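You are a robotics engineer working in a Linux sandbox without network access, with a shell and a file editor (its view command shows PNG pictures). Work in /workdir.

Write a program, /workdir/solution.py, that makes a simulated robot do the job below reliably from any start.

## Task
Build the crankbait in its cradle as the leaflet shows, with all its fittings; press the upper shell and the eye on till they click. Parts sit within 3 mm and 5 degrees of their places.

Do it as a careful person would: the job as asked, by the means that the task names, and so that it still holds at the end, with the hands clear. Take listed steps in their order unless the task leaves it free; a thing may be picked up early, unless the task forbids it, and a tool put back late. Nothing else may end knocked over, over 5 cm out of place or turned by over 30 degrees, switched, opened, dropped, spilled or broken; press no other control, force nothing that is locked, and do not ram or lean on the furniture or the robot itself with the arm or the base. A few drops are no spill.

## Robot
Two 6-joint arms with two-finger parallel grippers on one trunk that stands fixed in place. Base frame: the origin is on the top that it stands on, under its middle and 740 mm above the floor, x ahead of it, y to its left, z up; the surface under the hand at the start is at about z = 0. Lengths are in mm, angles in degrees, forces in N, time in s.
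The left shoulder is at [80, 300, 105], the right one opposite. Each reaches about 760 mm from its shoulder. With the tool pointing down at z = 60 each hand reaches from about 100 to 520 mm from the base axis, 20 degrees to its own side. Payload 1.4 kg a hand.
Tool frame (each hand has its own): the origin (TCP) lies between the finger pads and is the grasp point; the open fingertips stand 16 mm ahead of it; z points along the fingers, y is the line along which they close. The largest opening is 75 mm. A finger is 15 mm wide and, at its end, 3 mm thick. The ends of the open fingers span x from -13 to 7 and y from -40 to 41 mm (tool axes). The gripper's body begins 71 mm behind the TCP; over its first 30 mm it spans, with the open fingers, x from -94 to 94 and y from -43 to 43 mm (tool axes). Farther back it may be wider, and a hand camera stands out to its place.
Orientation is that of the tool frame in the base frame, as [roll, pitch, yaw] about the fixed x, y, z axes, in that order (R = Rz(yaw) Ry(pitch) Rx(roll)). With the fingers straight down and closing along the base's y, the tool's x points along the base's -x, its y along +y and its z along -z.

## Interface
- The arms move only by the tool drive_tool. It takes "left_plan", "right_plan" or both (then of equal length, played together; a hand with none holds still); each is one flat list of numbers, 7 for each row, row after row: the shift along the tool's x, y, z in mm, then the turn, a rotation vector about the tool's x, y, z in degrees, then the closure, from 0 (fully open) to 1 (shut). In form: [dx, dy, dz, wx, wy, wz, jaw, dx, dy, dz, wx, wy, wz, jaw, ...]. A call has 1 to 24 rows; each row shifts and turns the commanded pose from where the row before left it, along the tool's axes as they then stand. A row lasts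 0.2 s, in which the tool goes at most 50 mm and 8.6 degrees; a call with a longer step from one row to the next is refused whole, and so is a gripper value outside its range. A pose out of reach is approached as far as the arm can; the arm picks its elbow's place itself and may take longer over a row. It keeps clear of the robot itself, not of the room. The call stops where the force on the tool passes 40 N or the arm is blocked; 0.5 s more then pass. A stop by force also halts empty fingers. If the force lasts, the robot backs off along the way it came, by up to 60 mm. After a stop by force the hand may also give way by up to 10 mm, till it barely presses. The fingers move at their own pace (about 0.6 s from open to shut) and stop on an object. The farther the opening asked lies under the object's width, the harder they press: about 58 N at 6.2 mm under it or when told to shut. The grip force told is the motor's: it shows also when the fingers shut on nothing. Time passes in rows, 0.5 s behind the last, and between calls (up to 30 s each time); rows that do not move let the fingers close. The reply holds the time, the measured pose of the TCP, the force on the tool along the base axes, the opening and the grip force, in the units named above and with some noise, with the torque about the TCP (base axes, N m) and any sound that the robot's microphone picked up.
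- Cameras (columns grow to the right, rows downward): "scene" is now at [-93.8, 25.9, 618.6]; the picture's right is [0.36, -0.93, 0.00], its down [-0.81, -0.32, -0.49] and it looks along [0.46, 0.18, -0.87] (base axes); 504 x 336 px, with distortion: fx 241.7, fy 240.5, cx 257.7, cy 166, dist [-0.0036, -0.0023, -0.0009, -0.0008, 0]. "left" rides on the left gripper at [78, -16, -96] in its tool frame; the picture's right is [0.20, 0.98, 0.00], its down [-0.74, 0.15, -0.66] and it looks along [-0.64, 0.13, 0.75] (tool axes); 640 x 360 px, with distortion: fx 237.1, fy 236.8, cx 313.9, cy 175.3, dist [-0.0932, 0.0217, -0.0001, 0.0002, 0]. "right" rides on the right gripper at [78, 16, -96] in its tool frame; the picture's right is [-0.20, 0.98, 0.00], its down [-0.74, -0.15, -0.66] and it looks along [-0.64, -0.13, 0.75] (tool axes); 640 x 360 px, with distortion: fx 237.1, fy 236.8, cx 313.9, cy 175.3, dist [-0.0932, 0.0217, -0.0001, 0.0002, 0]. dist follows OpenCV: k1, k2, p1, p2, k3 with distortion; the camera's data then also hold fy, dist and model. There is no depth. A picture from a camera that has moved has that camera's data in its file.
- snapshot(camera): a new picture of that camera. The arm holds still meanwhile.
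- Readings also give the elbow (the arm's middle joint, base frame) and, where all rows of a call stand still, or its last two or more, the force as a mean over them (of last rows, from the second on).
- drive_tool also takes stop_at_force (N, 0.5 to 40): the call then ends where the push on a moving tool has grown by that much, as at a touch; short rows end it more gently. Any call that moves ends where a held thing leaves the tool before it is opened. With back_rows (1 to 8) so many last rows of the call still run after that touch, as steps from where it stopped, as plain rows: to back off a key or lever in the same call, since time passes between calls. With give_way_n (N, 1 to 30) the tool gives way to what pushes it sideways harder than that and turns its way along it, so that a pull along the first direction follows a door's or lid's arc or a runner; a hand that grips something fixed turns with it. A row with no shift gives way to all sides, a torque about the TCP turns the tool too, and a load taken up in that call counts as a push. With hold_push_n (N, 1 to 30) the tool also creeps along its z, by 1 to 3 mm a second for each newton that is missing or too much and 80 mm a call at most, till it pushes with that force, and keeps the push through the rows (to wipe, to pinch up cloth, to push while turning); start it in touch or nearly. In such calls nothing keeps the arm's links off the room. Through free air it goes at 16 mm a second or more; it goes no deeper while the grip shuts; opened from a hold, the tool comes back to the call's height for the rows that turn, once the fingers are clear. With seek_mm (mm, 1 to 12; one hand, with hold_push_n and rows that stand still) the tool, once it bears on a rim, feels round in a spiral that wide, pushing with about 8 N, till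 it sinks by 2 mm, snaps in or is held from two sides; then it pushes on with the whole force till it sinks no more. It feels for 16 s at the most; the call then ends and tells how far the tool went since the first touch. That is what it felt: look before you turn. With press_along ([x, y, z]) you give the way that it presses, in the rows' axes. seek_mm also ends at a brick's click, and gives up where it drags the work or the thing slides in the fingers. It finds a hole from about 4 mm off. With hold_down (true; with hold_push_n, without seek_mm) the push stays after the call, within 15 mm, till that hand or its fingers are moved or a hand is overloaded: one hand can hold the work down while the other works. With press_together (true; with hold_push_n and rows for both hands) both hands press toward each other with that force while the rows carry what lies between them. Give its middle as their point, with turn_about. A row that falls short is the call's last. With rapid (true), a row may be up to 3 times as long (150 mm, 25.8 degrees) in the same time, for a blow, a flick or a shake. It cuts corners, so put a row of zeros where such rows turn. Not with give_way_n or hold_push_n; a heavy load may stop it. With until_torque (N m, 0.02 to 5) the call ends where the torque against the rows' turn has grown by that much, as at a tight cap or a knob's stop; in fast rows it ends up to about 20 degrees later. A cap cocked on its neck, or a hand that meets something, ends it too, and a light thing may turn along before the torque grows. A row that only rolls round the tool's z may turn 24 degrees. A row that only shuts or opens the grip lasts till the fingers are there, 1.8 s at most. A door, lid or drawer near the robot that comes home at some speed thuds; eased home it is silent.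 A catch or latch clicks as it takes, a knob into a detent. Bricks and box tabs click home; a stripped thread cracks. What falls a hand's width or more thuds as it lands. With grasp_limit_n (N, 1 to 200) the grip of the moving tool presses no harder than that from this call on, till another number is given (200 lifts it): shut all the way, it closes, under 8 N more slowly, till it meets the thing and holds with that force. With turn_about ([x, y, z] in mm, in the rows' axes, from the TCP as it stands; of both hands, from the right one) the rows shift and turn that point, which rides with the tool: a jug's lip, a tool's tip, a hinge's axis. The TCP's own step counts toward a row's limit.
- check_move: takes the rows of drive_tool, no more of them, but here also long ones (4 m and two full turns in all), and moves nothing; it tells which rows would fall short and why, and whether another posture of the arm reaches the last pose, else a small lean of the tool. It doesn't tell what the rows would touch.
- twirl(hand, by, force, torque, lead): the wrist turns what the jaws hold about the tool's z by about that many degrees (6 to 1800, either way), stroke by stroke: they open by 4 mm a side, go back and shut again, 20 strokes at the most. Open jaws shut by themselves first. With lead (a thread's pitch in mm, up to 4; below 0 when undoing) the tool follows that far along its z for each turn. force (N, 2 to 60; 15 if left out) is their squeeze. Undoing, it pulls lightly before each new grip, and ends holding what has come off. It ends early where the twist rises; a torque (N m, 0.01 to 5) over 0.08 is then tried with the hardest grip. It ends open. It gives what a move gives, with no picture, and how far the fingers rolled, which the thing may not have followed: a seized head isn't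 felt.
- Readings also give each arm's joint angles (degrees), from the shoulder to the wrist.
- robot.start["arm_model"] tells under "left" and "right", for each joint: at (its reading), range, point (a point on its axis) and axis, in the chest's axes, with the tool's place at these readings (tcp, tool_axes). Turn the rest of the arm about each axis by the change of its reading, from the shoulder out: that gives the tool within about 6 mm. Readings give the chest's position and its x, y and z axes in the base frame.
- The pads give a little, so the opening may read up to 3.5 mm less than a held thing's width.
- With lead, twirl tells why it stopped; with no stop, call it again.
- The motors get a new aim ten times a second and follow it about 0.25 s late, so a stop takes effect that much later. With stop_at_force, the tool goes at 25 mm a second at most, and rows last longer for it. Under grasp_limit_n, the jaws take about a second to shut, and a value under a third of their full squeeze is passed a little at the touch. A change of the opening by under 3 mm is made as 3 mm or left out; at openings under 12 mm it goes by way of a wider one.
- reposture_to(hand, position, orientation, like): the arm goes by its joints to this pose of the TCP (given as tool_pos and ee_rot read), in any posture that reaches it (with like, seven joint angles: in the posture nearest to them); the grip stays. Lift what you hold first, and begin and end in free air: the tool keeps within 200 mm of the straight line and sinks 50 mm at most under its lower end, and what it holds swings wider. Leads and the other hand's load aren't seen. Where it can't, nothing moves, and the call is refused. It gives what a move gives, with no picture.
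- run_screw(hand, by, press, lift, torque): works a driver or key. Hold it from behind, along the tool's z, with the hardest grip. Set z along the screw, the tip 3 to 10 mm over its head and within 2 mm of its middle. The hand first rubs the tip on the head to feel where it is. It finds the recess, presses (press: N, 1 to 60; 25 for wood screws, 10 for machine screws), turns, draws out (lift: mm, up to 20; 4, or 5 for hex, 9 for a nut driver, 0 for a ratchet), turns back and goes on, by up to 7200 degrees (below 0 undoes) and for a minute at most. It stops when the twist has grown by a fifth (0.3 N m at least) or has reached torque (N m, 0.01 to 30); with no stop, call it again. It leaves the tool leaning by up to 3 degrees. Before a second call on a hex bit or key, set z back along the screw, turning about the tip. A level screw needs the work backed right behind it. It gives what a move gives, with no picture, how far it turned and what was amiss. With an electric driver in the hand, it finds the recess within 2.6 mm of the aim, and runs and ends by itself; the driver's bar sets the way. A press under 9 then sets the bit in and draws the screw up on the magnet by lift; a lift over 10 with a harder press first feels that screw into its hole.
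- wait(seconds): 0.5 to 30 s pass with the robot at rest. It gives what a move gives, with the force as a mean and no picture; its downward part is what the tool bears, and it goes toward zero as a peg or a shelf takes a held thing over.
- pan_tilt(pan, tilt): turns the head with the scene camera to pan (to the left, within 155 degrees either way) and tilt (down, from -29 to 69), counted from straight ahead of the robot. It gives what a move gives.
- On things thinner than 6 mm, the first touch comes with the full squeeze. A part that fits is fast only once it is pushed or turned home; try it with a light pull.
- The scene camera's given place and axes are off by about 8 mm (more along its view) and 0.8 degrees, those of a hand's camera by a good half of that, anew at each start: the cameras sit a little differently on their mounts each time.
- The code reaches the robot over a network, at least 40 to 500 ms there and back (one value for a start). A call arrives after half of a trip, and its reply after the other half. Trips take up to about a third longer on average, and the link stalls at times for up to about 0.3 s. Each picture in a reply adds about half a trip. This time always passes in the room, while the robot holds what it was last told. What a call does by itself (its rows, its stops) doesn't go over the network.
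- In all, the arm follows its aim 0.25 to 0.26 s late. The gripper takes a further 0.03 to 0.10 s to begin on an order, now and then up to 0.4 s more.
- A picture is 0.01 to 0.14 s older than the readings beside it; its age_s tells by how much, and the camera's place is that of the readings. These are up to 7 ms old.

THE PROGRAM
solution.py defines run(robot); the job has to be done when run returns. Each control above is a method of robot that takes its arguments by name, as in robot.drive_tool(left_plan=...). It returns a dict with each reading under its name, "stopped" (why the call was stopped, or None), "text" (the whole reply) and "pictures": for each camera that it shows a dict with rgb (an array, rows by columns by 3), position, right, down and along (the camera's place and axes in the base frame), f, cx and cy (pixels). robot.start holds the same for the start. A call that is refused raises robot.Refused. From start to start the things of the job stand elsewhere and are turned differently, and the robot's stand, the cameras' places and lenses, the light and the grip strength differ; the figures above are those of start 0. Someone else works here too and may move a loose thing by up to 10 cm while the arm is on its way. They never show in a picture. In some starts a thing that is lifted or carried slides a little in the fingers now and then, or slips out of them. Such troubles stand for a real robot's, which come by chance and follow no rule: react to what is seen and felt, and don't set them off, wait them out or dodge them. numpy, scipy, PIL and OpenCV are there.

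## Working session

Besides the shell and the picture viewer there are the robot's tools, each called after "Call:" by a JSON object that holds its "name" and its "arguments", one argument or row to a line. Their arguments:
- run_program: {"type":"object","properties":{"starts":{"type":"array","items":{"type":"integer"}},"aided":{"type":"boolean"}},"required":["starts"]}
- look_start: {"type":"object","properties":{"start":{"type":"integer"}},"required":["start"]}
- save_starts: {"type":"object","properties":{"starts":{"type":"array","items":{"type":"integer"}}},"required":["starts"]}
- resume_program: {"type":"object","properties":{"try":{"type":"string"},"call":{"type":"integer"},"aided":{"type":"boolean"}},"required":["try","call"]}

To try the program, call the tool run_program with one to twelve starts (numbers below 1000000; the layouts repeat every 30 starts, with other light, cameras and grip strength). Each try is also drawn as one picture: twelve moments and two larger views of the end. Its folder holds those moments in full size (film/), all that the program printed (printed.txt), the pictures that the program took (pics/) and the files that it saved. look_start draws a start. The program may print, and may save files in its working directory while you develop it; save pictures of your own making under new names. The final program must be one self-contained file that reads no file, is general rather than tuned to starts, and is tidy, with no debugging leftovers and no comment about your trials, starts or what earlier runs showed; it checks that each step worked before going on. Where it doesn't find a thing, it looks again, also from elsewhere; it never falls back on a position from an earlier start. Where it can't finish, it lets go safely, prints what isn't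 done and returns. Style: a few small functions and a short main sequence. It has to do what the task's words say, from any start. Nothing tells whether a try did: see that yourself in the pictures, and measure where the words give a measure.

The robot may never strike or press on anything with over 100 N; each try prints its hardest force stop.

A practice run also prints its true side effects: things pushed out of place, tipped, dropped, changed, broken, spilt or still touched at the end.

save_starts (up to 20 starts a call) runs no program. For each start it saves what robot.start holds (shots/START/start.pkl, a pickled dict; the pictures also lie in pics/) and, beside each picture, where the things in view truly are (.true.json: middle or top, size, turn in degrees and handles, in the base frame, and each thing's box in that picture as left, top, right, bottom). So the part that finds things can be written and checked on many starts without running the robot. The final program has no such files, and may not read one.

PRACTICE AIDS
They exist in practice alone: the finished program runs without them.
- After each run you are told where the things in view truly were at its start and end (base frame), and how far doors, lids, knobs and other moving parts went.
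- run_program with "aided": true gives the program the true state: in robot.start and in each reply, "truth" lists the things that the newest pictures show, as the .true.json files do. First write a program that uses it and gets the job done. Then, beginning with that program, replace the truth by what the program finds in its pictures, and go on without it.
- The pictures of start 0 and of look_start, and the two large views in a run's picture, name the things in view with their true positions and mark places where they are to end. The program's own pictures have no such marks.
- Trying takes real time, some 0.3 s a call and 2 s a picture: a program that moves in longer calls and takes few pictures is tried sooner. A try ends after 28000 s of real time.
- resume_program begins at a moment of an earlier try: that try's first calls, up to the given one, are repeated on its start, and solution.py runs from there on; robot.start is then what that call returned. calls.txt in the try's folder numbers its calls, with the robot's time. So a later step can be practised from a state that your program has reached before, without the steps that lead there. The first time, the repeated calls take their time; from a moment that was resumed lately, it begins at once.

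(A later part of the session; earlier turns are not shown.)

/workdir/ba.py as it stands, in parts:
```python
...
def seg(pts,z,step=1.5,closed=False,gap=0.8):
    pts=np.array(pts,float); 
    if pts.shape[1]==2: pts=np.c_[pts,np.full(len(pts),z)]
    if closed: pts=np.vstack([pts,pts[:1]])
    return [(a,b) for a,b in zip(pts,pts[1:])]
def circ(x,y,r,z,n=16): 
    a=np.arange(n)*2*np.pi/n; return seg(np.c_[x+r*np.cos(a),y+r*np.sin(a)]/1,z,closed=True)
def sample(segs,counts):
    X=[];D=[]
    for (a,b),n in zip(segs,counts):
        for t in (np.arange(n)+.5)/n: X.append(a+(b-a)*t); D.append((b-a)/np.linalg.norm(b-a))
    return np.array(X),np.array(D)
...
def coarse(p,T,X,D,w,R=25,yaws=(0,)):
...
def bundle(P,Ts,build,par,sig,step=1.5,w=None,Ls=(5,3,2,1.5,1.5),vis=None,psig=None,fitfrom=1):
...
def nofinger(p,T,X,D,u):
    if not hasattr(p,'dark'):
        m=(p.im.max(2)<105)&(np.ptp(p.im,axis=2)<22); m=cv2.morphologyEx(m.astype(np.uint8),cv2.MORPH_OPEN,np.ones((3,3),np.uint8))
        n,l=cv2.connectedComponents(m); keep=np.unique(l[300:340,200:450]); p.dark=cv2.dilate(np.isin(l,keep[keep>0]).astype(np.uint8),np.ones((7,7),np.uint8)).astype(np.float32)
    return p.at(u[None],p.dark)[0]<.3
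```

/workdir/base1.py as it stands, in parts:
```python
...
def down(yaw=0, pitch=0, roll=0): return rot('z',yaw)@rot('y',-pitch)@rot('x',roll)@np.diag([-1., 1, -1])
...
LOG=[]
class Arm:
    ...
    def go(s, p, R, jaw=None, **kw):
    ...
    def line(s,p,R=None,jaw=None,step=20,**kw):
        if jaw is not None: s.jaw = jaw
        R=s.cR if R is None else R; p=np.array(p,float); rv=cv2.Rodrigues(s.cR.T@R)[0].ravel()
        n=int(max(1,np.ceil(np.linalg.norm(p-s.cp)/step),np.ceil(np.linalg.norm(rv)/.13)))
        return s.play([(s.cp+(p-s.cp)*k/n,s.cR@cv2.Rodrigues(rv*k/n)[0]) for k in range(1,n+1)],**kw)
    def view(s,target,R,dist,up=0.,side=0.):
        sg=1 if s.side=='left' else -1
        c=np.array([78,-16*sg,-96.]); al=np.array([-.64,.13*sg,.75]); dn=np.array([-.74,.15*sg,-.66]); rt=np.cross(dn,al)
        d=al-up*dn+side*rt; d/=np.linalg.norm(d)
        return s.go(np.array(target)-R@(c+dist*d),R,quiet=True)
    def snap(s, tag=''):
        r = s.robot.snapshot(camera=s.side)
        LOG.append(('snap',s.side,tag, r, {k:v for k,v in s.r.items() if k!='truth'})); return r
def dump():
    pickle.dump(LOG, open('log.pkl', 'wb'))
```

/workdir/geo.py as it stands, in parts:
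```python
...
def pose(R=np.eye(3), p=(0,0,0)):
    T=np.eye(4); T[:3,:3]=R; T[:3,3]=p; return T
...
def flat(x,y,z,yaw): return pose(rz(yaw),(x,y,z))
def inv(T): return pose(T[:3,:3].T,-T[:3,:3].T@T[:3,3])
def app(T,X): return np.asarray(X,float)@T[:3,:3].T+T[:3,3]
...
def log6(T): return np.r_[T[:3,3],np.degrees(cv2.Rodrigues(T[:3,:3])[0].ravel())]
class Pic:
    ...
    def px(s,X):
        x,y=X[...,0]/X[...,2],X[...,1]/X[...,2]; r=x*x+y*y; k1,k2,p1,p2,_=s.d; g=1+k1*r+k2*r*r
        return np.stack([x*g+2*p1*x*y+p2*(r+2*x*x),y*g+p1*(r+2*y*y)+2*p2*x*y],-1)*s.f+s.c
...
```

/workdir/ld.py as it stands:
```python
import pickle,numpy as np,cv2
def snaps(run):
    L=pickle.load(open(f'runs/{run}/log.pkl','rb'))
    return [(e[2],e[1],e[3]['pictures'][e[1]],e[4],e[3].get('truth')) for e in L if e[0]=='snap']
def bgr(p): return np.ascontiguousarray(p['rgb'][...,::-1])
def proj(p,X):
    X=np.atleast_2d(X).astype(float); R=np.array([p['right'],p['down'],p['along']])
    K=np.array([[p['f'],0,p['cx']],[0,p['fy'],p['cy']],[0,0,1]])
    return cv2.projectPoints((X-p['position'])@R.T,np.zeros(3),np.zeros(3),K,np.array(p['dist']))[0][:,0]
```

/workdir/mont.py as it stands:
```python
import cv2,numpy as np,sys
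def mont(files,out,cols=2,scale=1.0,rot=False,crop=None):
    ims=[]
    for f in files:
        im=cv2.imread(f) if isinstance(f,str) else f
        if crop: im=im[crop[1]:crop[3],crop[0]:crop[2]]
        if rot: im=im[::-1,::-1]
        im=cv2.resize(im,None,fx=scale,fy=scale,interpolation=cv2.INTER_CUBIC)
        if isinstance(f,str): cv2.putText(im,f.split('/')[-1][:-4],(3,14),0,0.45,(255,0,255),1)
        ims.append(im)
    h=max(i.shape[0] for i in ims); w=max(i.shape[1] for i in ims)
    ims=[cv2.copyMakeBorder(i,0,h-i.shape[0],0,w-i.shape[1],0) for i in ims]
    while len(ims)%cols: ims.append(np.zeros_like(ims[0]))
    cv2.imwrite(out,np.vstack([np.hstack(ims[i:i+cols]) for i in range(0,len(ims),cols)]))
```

View /workdir/v/a.png

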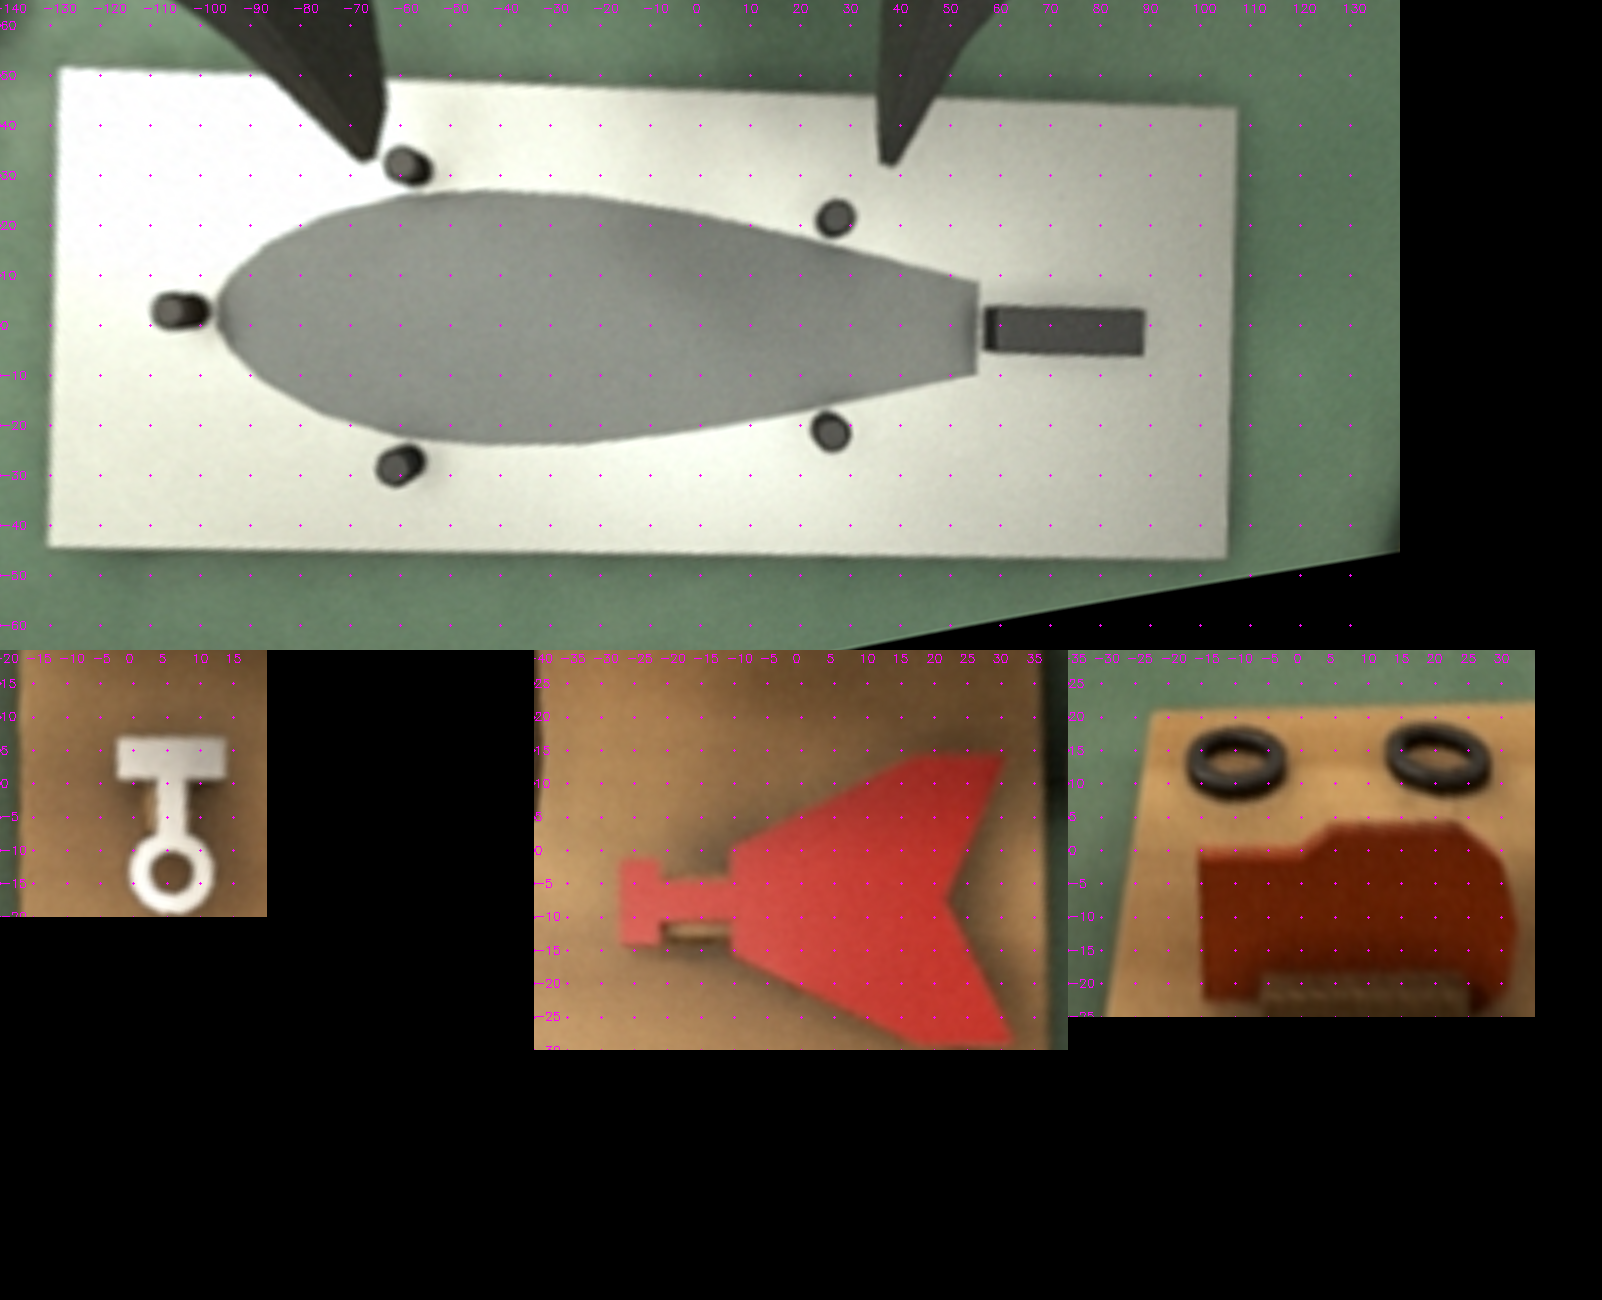

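```bash
cd /workdir; cat > m4.py <<'E'
from ba import *
np.set_printoptions(precision=2,suppress=True,linewidth=150)
S=snaps('006_start9')[10:15]; P=[Pic(s[2]) for s in S]
OUT=np.array([(-80,3),(-77,8),(-70,14.5),(-58,21),(-42,25.5),(-25,27),(-5,26.5),(17,23.6),(38,19.6),(58,15.2),(80,10)])
# frame: origin under the shell centre on the plate top
par=[-113,137,50, -85,0,-40,31,-40,-31,48,22,48,-22,4,8, 81.5,113,5,9, 0]
def build(q):
    x0,x1,h=q[:3]; s=seg([(x0,h),(x1,h),(x1,-h),(x0,-h)],0,closed=True)
    s+=seg(np.vstack([OUT,OUT[::-1]*[1,-1]]),q[19],closed=True)
    for x,y in q[3:13].reshape(5,2): s+=circ(x,y,q[13],q[14],12)[::-1]+circ(x,y,q[13],0,12)
    a,b,w,z=q[15:19]
    for zz in (z,0): s+=seg([(a,-w),(b,-w),(b,w),(a,w)],zz,closed=True)
    return s
def vis(p,T,X,D,u):
    e=inv(T)[:3,3]; out=np.c_[D[:,1],-D[:,0],0*D[:,0]]; facing=((e-X)*out).sum(1)>0
    pin=np.arange(len(X))>=NP
    return nofinger(p,T,X,D,u)&(~pin|np.where(X[:,2]>3,~facing,facing))
sg=build(np.array(par,float)); counts=[max(1,int(np.linalg.norm(b-a)/2)) for a,b in sg]; NP=sum(counts[:26]); N0=sum(counts[:4])
X,D=sample(sg,counts)
W=np.ones((len(X),3))/1.7; 
def wf(X,D):
    W=np.ones((len(X),3))/1.7; W[N0:NP]*=-1; return W
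T0=flat(290,66,12,-57)@flat(-12,0,0,0)
Ts=[coarse(p,pose()@inv(p.T)@T0@flat(0,0,-7,0),X[:NP],D[:NP],wf(X,D)[:NP],yaws=(-3,0,3)) for p in P]
Ts,q=bundle(P,Ts,build,par,[2]*19+[.5],step=2,w=wf,vis=vis,Ls=(8,5,4,3,2,1.5,1.5),fitfrom=2)
print(q[:3],q[3:13],q[13:15],q[15:],sep='\n')
for p,T in zip(P,Ts): print(log6(inv(T0)@p.T@T))
ims=[]
for p,T in zip(P,Ts):
    im=cv2.resize(np.ascontiguousarray(p.rgb[...,::-1]),None,fx=2,fy=2,interpolation=cv2.INTER_CUBIC)
    X,D=sample(build(q),counts); u=p.px(app(T,X)); ok=vis(p,T,X,D,u)
    for x in u[ok]: cv2.circle(im,(int(x[0]*2+1),int(x[1]*2+1)),1,(0,0,255),-1)
    ims.append(im[:400,150:1100])
from mont import mont
mont([ims[0],ims[3],ims[4]],'v/a.png',1)
pickle.dump((Ts,q),open('cradle.pkl','wb'))
E
time python3 m4.py
```

```text
median res 0.082 n 1926
[-111.57  134.94   48.73]
[-84.41   0.03 -39.8   30.47 -39.88 -30.49  47.89  22.15  47.84 -22.24]
[4.16 7.13]
[ 80.79 111.2    5.02  10.47  -0.97]
[-8.91  0.91 -9.31  0.07  2.64 -1.29]
[-0.77 10.84 -4.07  1.15  2.25 -1.3 ]
[ 5.13  9.37 -1.47  1.86  1.57 -1.48]
[ 6.83  6.18 -3.35  2.14  0.86 -1.1 ]
[ 2.19 -0.13  8.7  -3.14 -2.33 -3.37]
real	1m21.868s
user	1m24.021s
sys	0m1.085s
```

View /workdir/v/a.png

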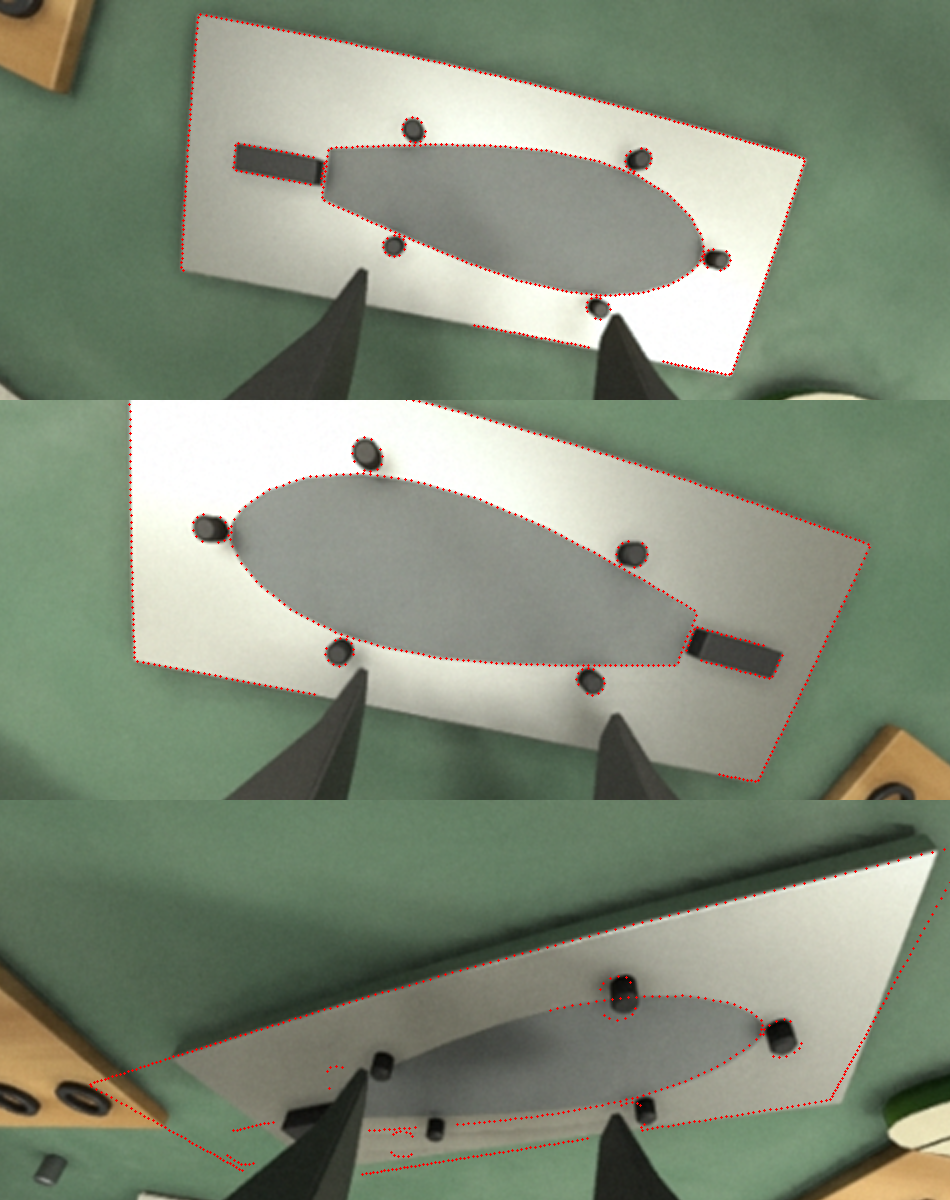

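```bash
cd /workdir
cat base1.py > solution.py; cat >> solution.py <<'E'
def run(robot):
    L, Rr = Arm(robot,'left'), Arm(robot,'right')
    T = {t['name']: t for t in robot.start['truth']}
    for A,y in ((L,120),(Rr,-330)):
        A.go([230,y*.0+(-30 if A is L else -300),110],down(-60 if A is L else 0,0)) if A is Rr else A.go([190,-20,90],down(-70,0))
        for j in (0,0.33,0.66,1):
            A.line(A.cp,jaw=j,quiet=True); A.line(A.cp,quiet=True); A.snap('jaw')
        A.line(A.cp,jaw=0,quiet=True)
        if A is L: A.go([330,300,130],down())
    Rr.go([260,-170,110],down(90,25))
    for yaw,pitch,j in ((0,0,0.6),(-45,0,.6),(-90,0,.6),(-150,0,.6),(30,0,.6)):
        if L.go([250,40,60],down(yaw,pitch),jaw=j): Rr.snap('hand'); LOG.append(('other',L.p,L.R,L.r['left_opening']))
    Rr.go([260,-150,200],down(90,35))
    for yaw,pitch,j in ((0,0,0.),(-90,0,0.)):
        if L.go([250,40,60],down(yaw,pitch),jaw=j): Rr.snap('hand'); LOG.append(('other',L.p,L.R,L.r['left_opening']))
    Rr.go([330,-300,130],down())
    L.go([300,250,130],down())
    c=T['upper lure shell']['centre']
    for yaw,pitch,dist,up,off in [(y,p,d,u,o) for y in (-100,-60,-20,20,60,95) for p,d,u,o in ((-22,170,.25,(0,0)),(5,160,.3,(0,0)))]:
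        if L.view(np.array(c)+[*off,0],down(yaw,pitch),dist,up): L.snap('upper')
    dump()
E
```

```text
(no output)
```

Call:
{"name": "run_program", "arguments": {
  "starts": [10],
  "aided": true
}}

```text
start 10: the program ran to its end; ended at 65 s after 61 calls; force stops 0; side effects: none; picture: runs/007_start10/film.png
truly, at the start (base frame, mm): lure cradle middle [329.0, 202.0, 11.0], turned -169.0 degrees; lower lure shell middle [126.0, 475.0, 17.0], turned 72.0 degrees; ballast weight middle [199.0, -28.0, 10.0], turned 83.0 degrees; rattle capsule middle [426.0, -112.0, 10.0], turned -13.0 degrees; hook hanger middle [244.0, 26.0, 23.0], turned -90.0 degrees; ballast weight middle [191.0, 15.0, 10.0], turned -106.0 degrees; rattle capsule middle [396.0, -28.0, 22.0], turned 63.0 degrees; hook hanger middle [244.0, -24.0, 23.0], turned -90.0 degrees; diving lip middle [312.0, 11.0, 26.0], turned -90.0 degrees; tail fin middle [246.0, -91.0, 23.0], turned -90.0 degrees; upper lure shell middle [347.0, 449.0, 19.0], turned 100.0 degrees; leaflet middle [576.0, 220.0, 133.0], turned -90.0 degrees; lure shell board middle [250.0, 478.0, 9.0], turned -86.0 degrees; lure fittings board middle [306.0, -40.0, 11.0], turned -90.0 degrees
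truly, at the end (base frame, mm): lure cradle middle [329.0, 202.0, 11.0], turned -169.0 degrees; lower lure shell middle [126.0, 475.0, 17.0], turned 72.0 degrees; ballast weight middle [199.0, -28.0, 10.0], turned 83.0 degrees; rattle capsule middle [426.0, -112.0, 10.0], turned -13.0 degrees; hook hanger middle [244.0, 26.0, 23.0], turned -90.0 degrees; ballast weight middle [191.0, 15.0, 10.0], turned -106.0 degrees; rattle capsule middle [396.0, -28.0, 22.0], turned 63.0 degrees; hook hanger middle [244.0, -24.0, 23.0], turned -90.0 degrees; diving lip middle [312.0, 11.0, 26.0], turned -90.0 degrees; tail fin middle [246.0, -91.0, 23.0], turned -90.0 degrees; upper lure shell middle [347.0, 449.0, 19.0], turned 100.0 degrees; lure eye middle [316.0, -85.0, 22.0], turned -90.0 degrees; lure shell board middle [250.0, 478.0, 9.0], turned -86.0 degrees; lure fittings board middle [306.0, -40.0, 11.0], turned -90.0 degrees; blue t-shirt middle [304.0, 737.0, 30.0], its own corners (two of the hem, then the upper outer ends) [[338.0, 850.0, 3.0], [246.0, 742.0, 2.0], [261.0, 728.0, 14.0], [379.0, 776.0, 1.0]], the middle of its top edge [275.0, 674.0, 5.0], 19% lying open; leaflet middle [576.0, 220.0, 133.0], turned -90.0 degrees
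left [190. -20.  90.] err [-1.9  0.4 -0.1] [-0.1  0.4 -0.5  0.7 -0.7  0.5] None t 2.8
left [330. 300. 130.] err [ 4.5 -0.5 -2.2] [ 0.2  0.9 -0.5 -0.6  0.2 -0.3] None t 13.8
right [ 230. -300.  110.] err [0.2 3.  1.7] [ 0.3  0.6 -0.7  0.7 -0.6  0.6] None t 15.3
right [ 260. -170.  110.] err [-0.4 -3.4  0.1] [-0.4  0.3 -0.3  0.7  0.5  0.6] None t 26.5
left [250.  40.  60.] err [1.1 1.8 4.6] [-0.4 -0.6 -0.2  0.5 -0.3 -0.9] None t 28.7
left [250.  40.  60.] err [0.7 1.3 0.5] [-0.4 -0.4  0.4 -0.3 -0.1  0.3] None t 30.5
left [250.  40.  60.] err [ 1.1  1.4 -2.8] [-0.4  0.8 -0.3  0.3 -0.1  0.3] None t 32.4
left [250.  40.  60.] err [-0.3  2.5 -2.1] [-0.2  0.5 -0.1  0.5 -0.1  0.5] None t 34.6
unreachable [250.  40.  60.] -165.79453372842374
right [ 260. -150.  200.] err [ 0.2 -0.4 -4.2] [ 0.3 -0.1  0.8 -0.7  0.7  0.1] None t 35.9
left [250.  40.  60.] err [-1.9 -0.7  0.2] [ 0.3 -0.5  0.5 -0.5 -0.2 -0.7] None t 40.3
left [250.  40.  60.] err [1.5 0.7 1.3] [-0.5 -0.4  0.2 -0.3 -0.2  0.4] None t 43.4
right [ 330. -300.  130.] err [-3.   2.8  0.1] [ 0.2 -0.7  0.9 -0.2 -0.9 -0.7] None t 46.7
left [300. 250. 130.] err [ 3.5 -1.6 -2.4] [ 0.5  0.9 -0.5 -0.3  0.3 -0.4] None t 49.7
unreachable [348.26466426 439.37192768  69.91102915] -3.4187317619591653
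unreachable [369.08047984 441.68108385  69.5707963 ] -0.32938876891560653
unreachable [368.6191375  457.58644381  69.5707963 ] -11.006613220223315
unreachable [358.04196045 469.47411129  69.5707963 ] -5.6176932920296
```

```bash
cd /workdir; python3 -c "
from ld import *; from mont import *
S=snaps('007_start10'); print([s[0] for s in S])
mont([bgr(s[2]) for s in S if s[0]=='hand'],'v/a.png',2,1.2,True)
"
```

```text
['jaw', 'jaw', 'jaw', 'jaw', 'jaw', 'jaw', 'jaw', 'jaw', 'hand', 'hand', 'hand', 'hand', 'hand', 'hand', 'upper', 'upper', 'upper', 'upper', 'upper', 'upper', 'upper', 'upper']
```

View /workdir/v/a.png

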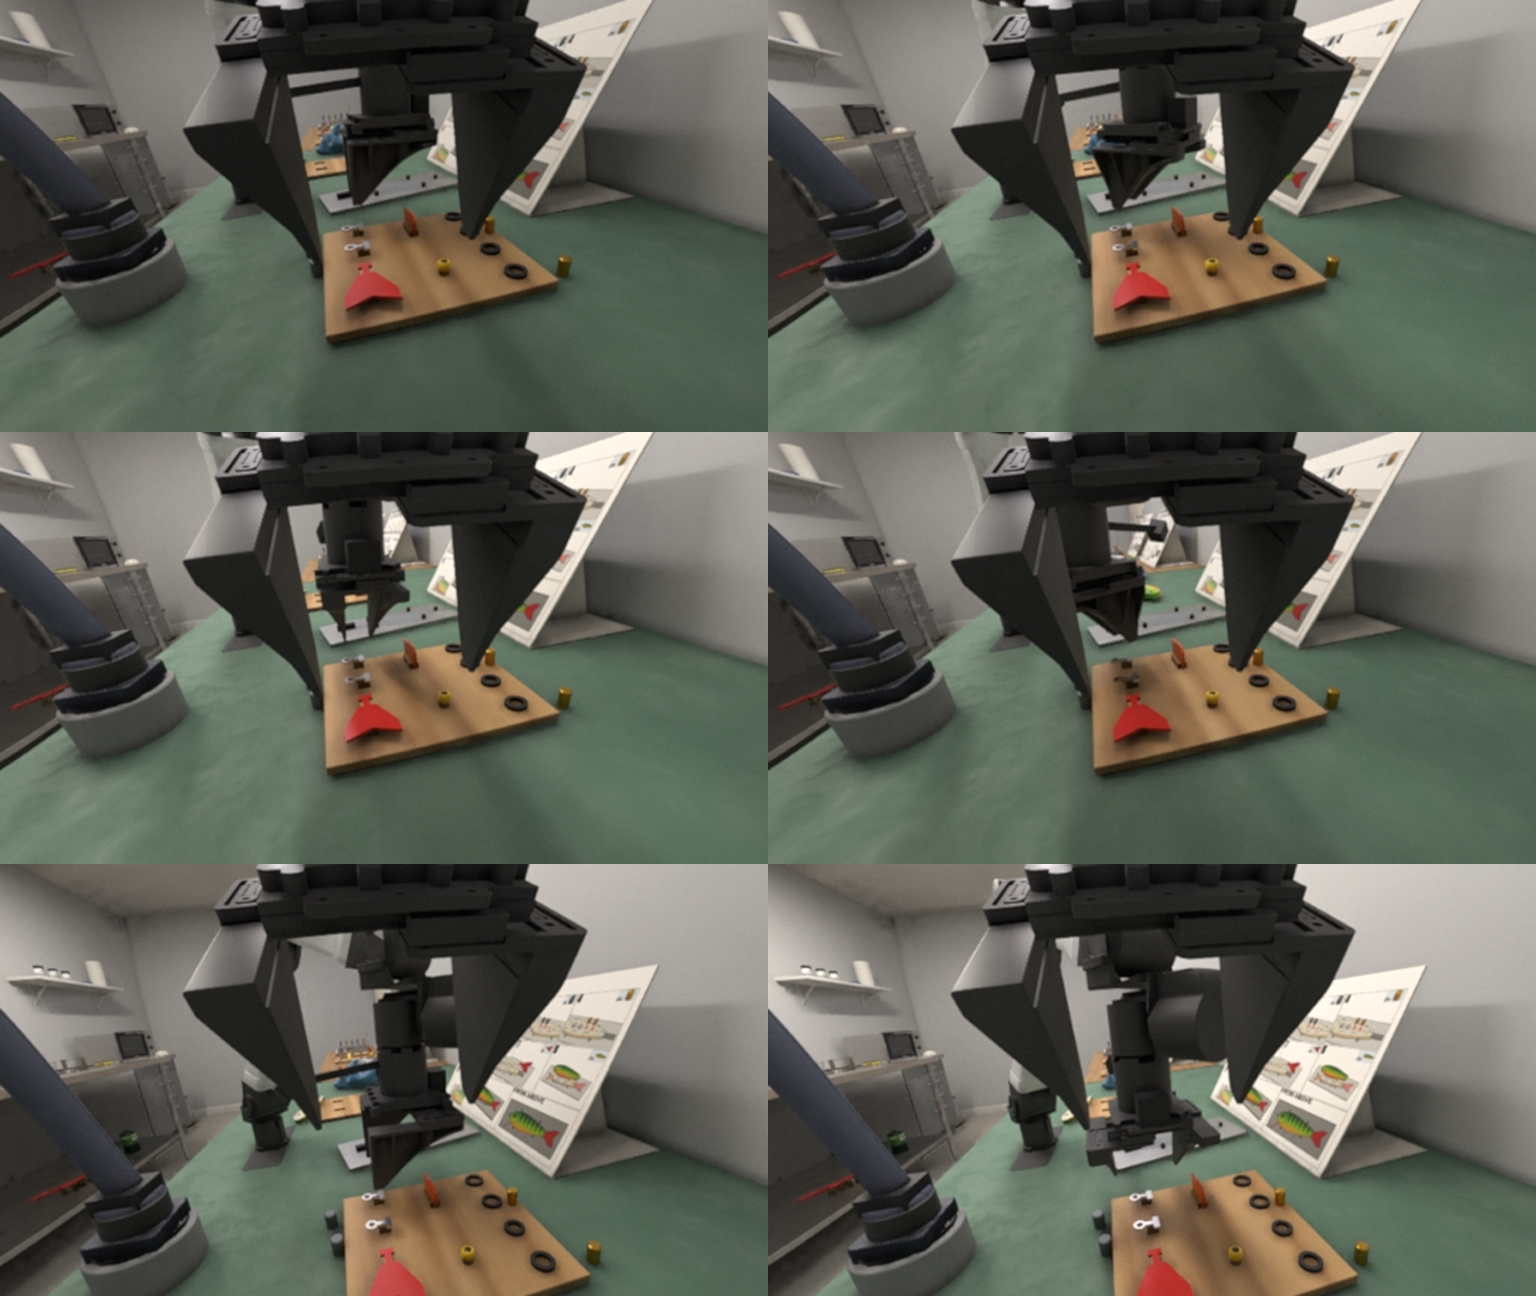

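```bash
cd /workdir; python3 -c "
from ld import *; from mont import *
S=snaps('007_start10')
print([(s[2]['f'],s[3][s[1]+'_opening']) for s in S[:8]])
def g(im): return (255*(im/255.)**.55).astype(np.uint8)
ims=[]
for k in (0,2,4,6):
    im=g(bgr(S[k][2]))[100:340,130:520]; im=cv2.resize(im,None,fx=2,fy=2,interpolation=cv2.INTER_CUBIC); ims.append(im)
for k,c in ((8,(270,170)),(10,(330,190)),(12,(280,100)),(11,(340,190))):
    im=g(cv2.getRectSubPix(bgr(S[k][2]),(156,96),(c[0]+30,c[1]+45)))[::-1,::-1]; ims.append(cv2.resize(im,None,fx=5,fy=5,interpolation=cv2.INTER_CUBIC))
mont(ims,'v/a.png',2)
"
```

```text
[(237.1, 74.9), (237.1, 50.2), (237.1, 25.8), (237.1, 0.0), (237.1, 74.9), (237.1, 50.2), (237.1, 25.8), (237.1, 0.0)]
```

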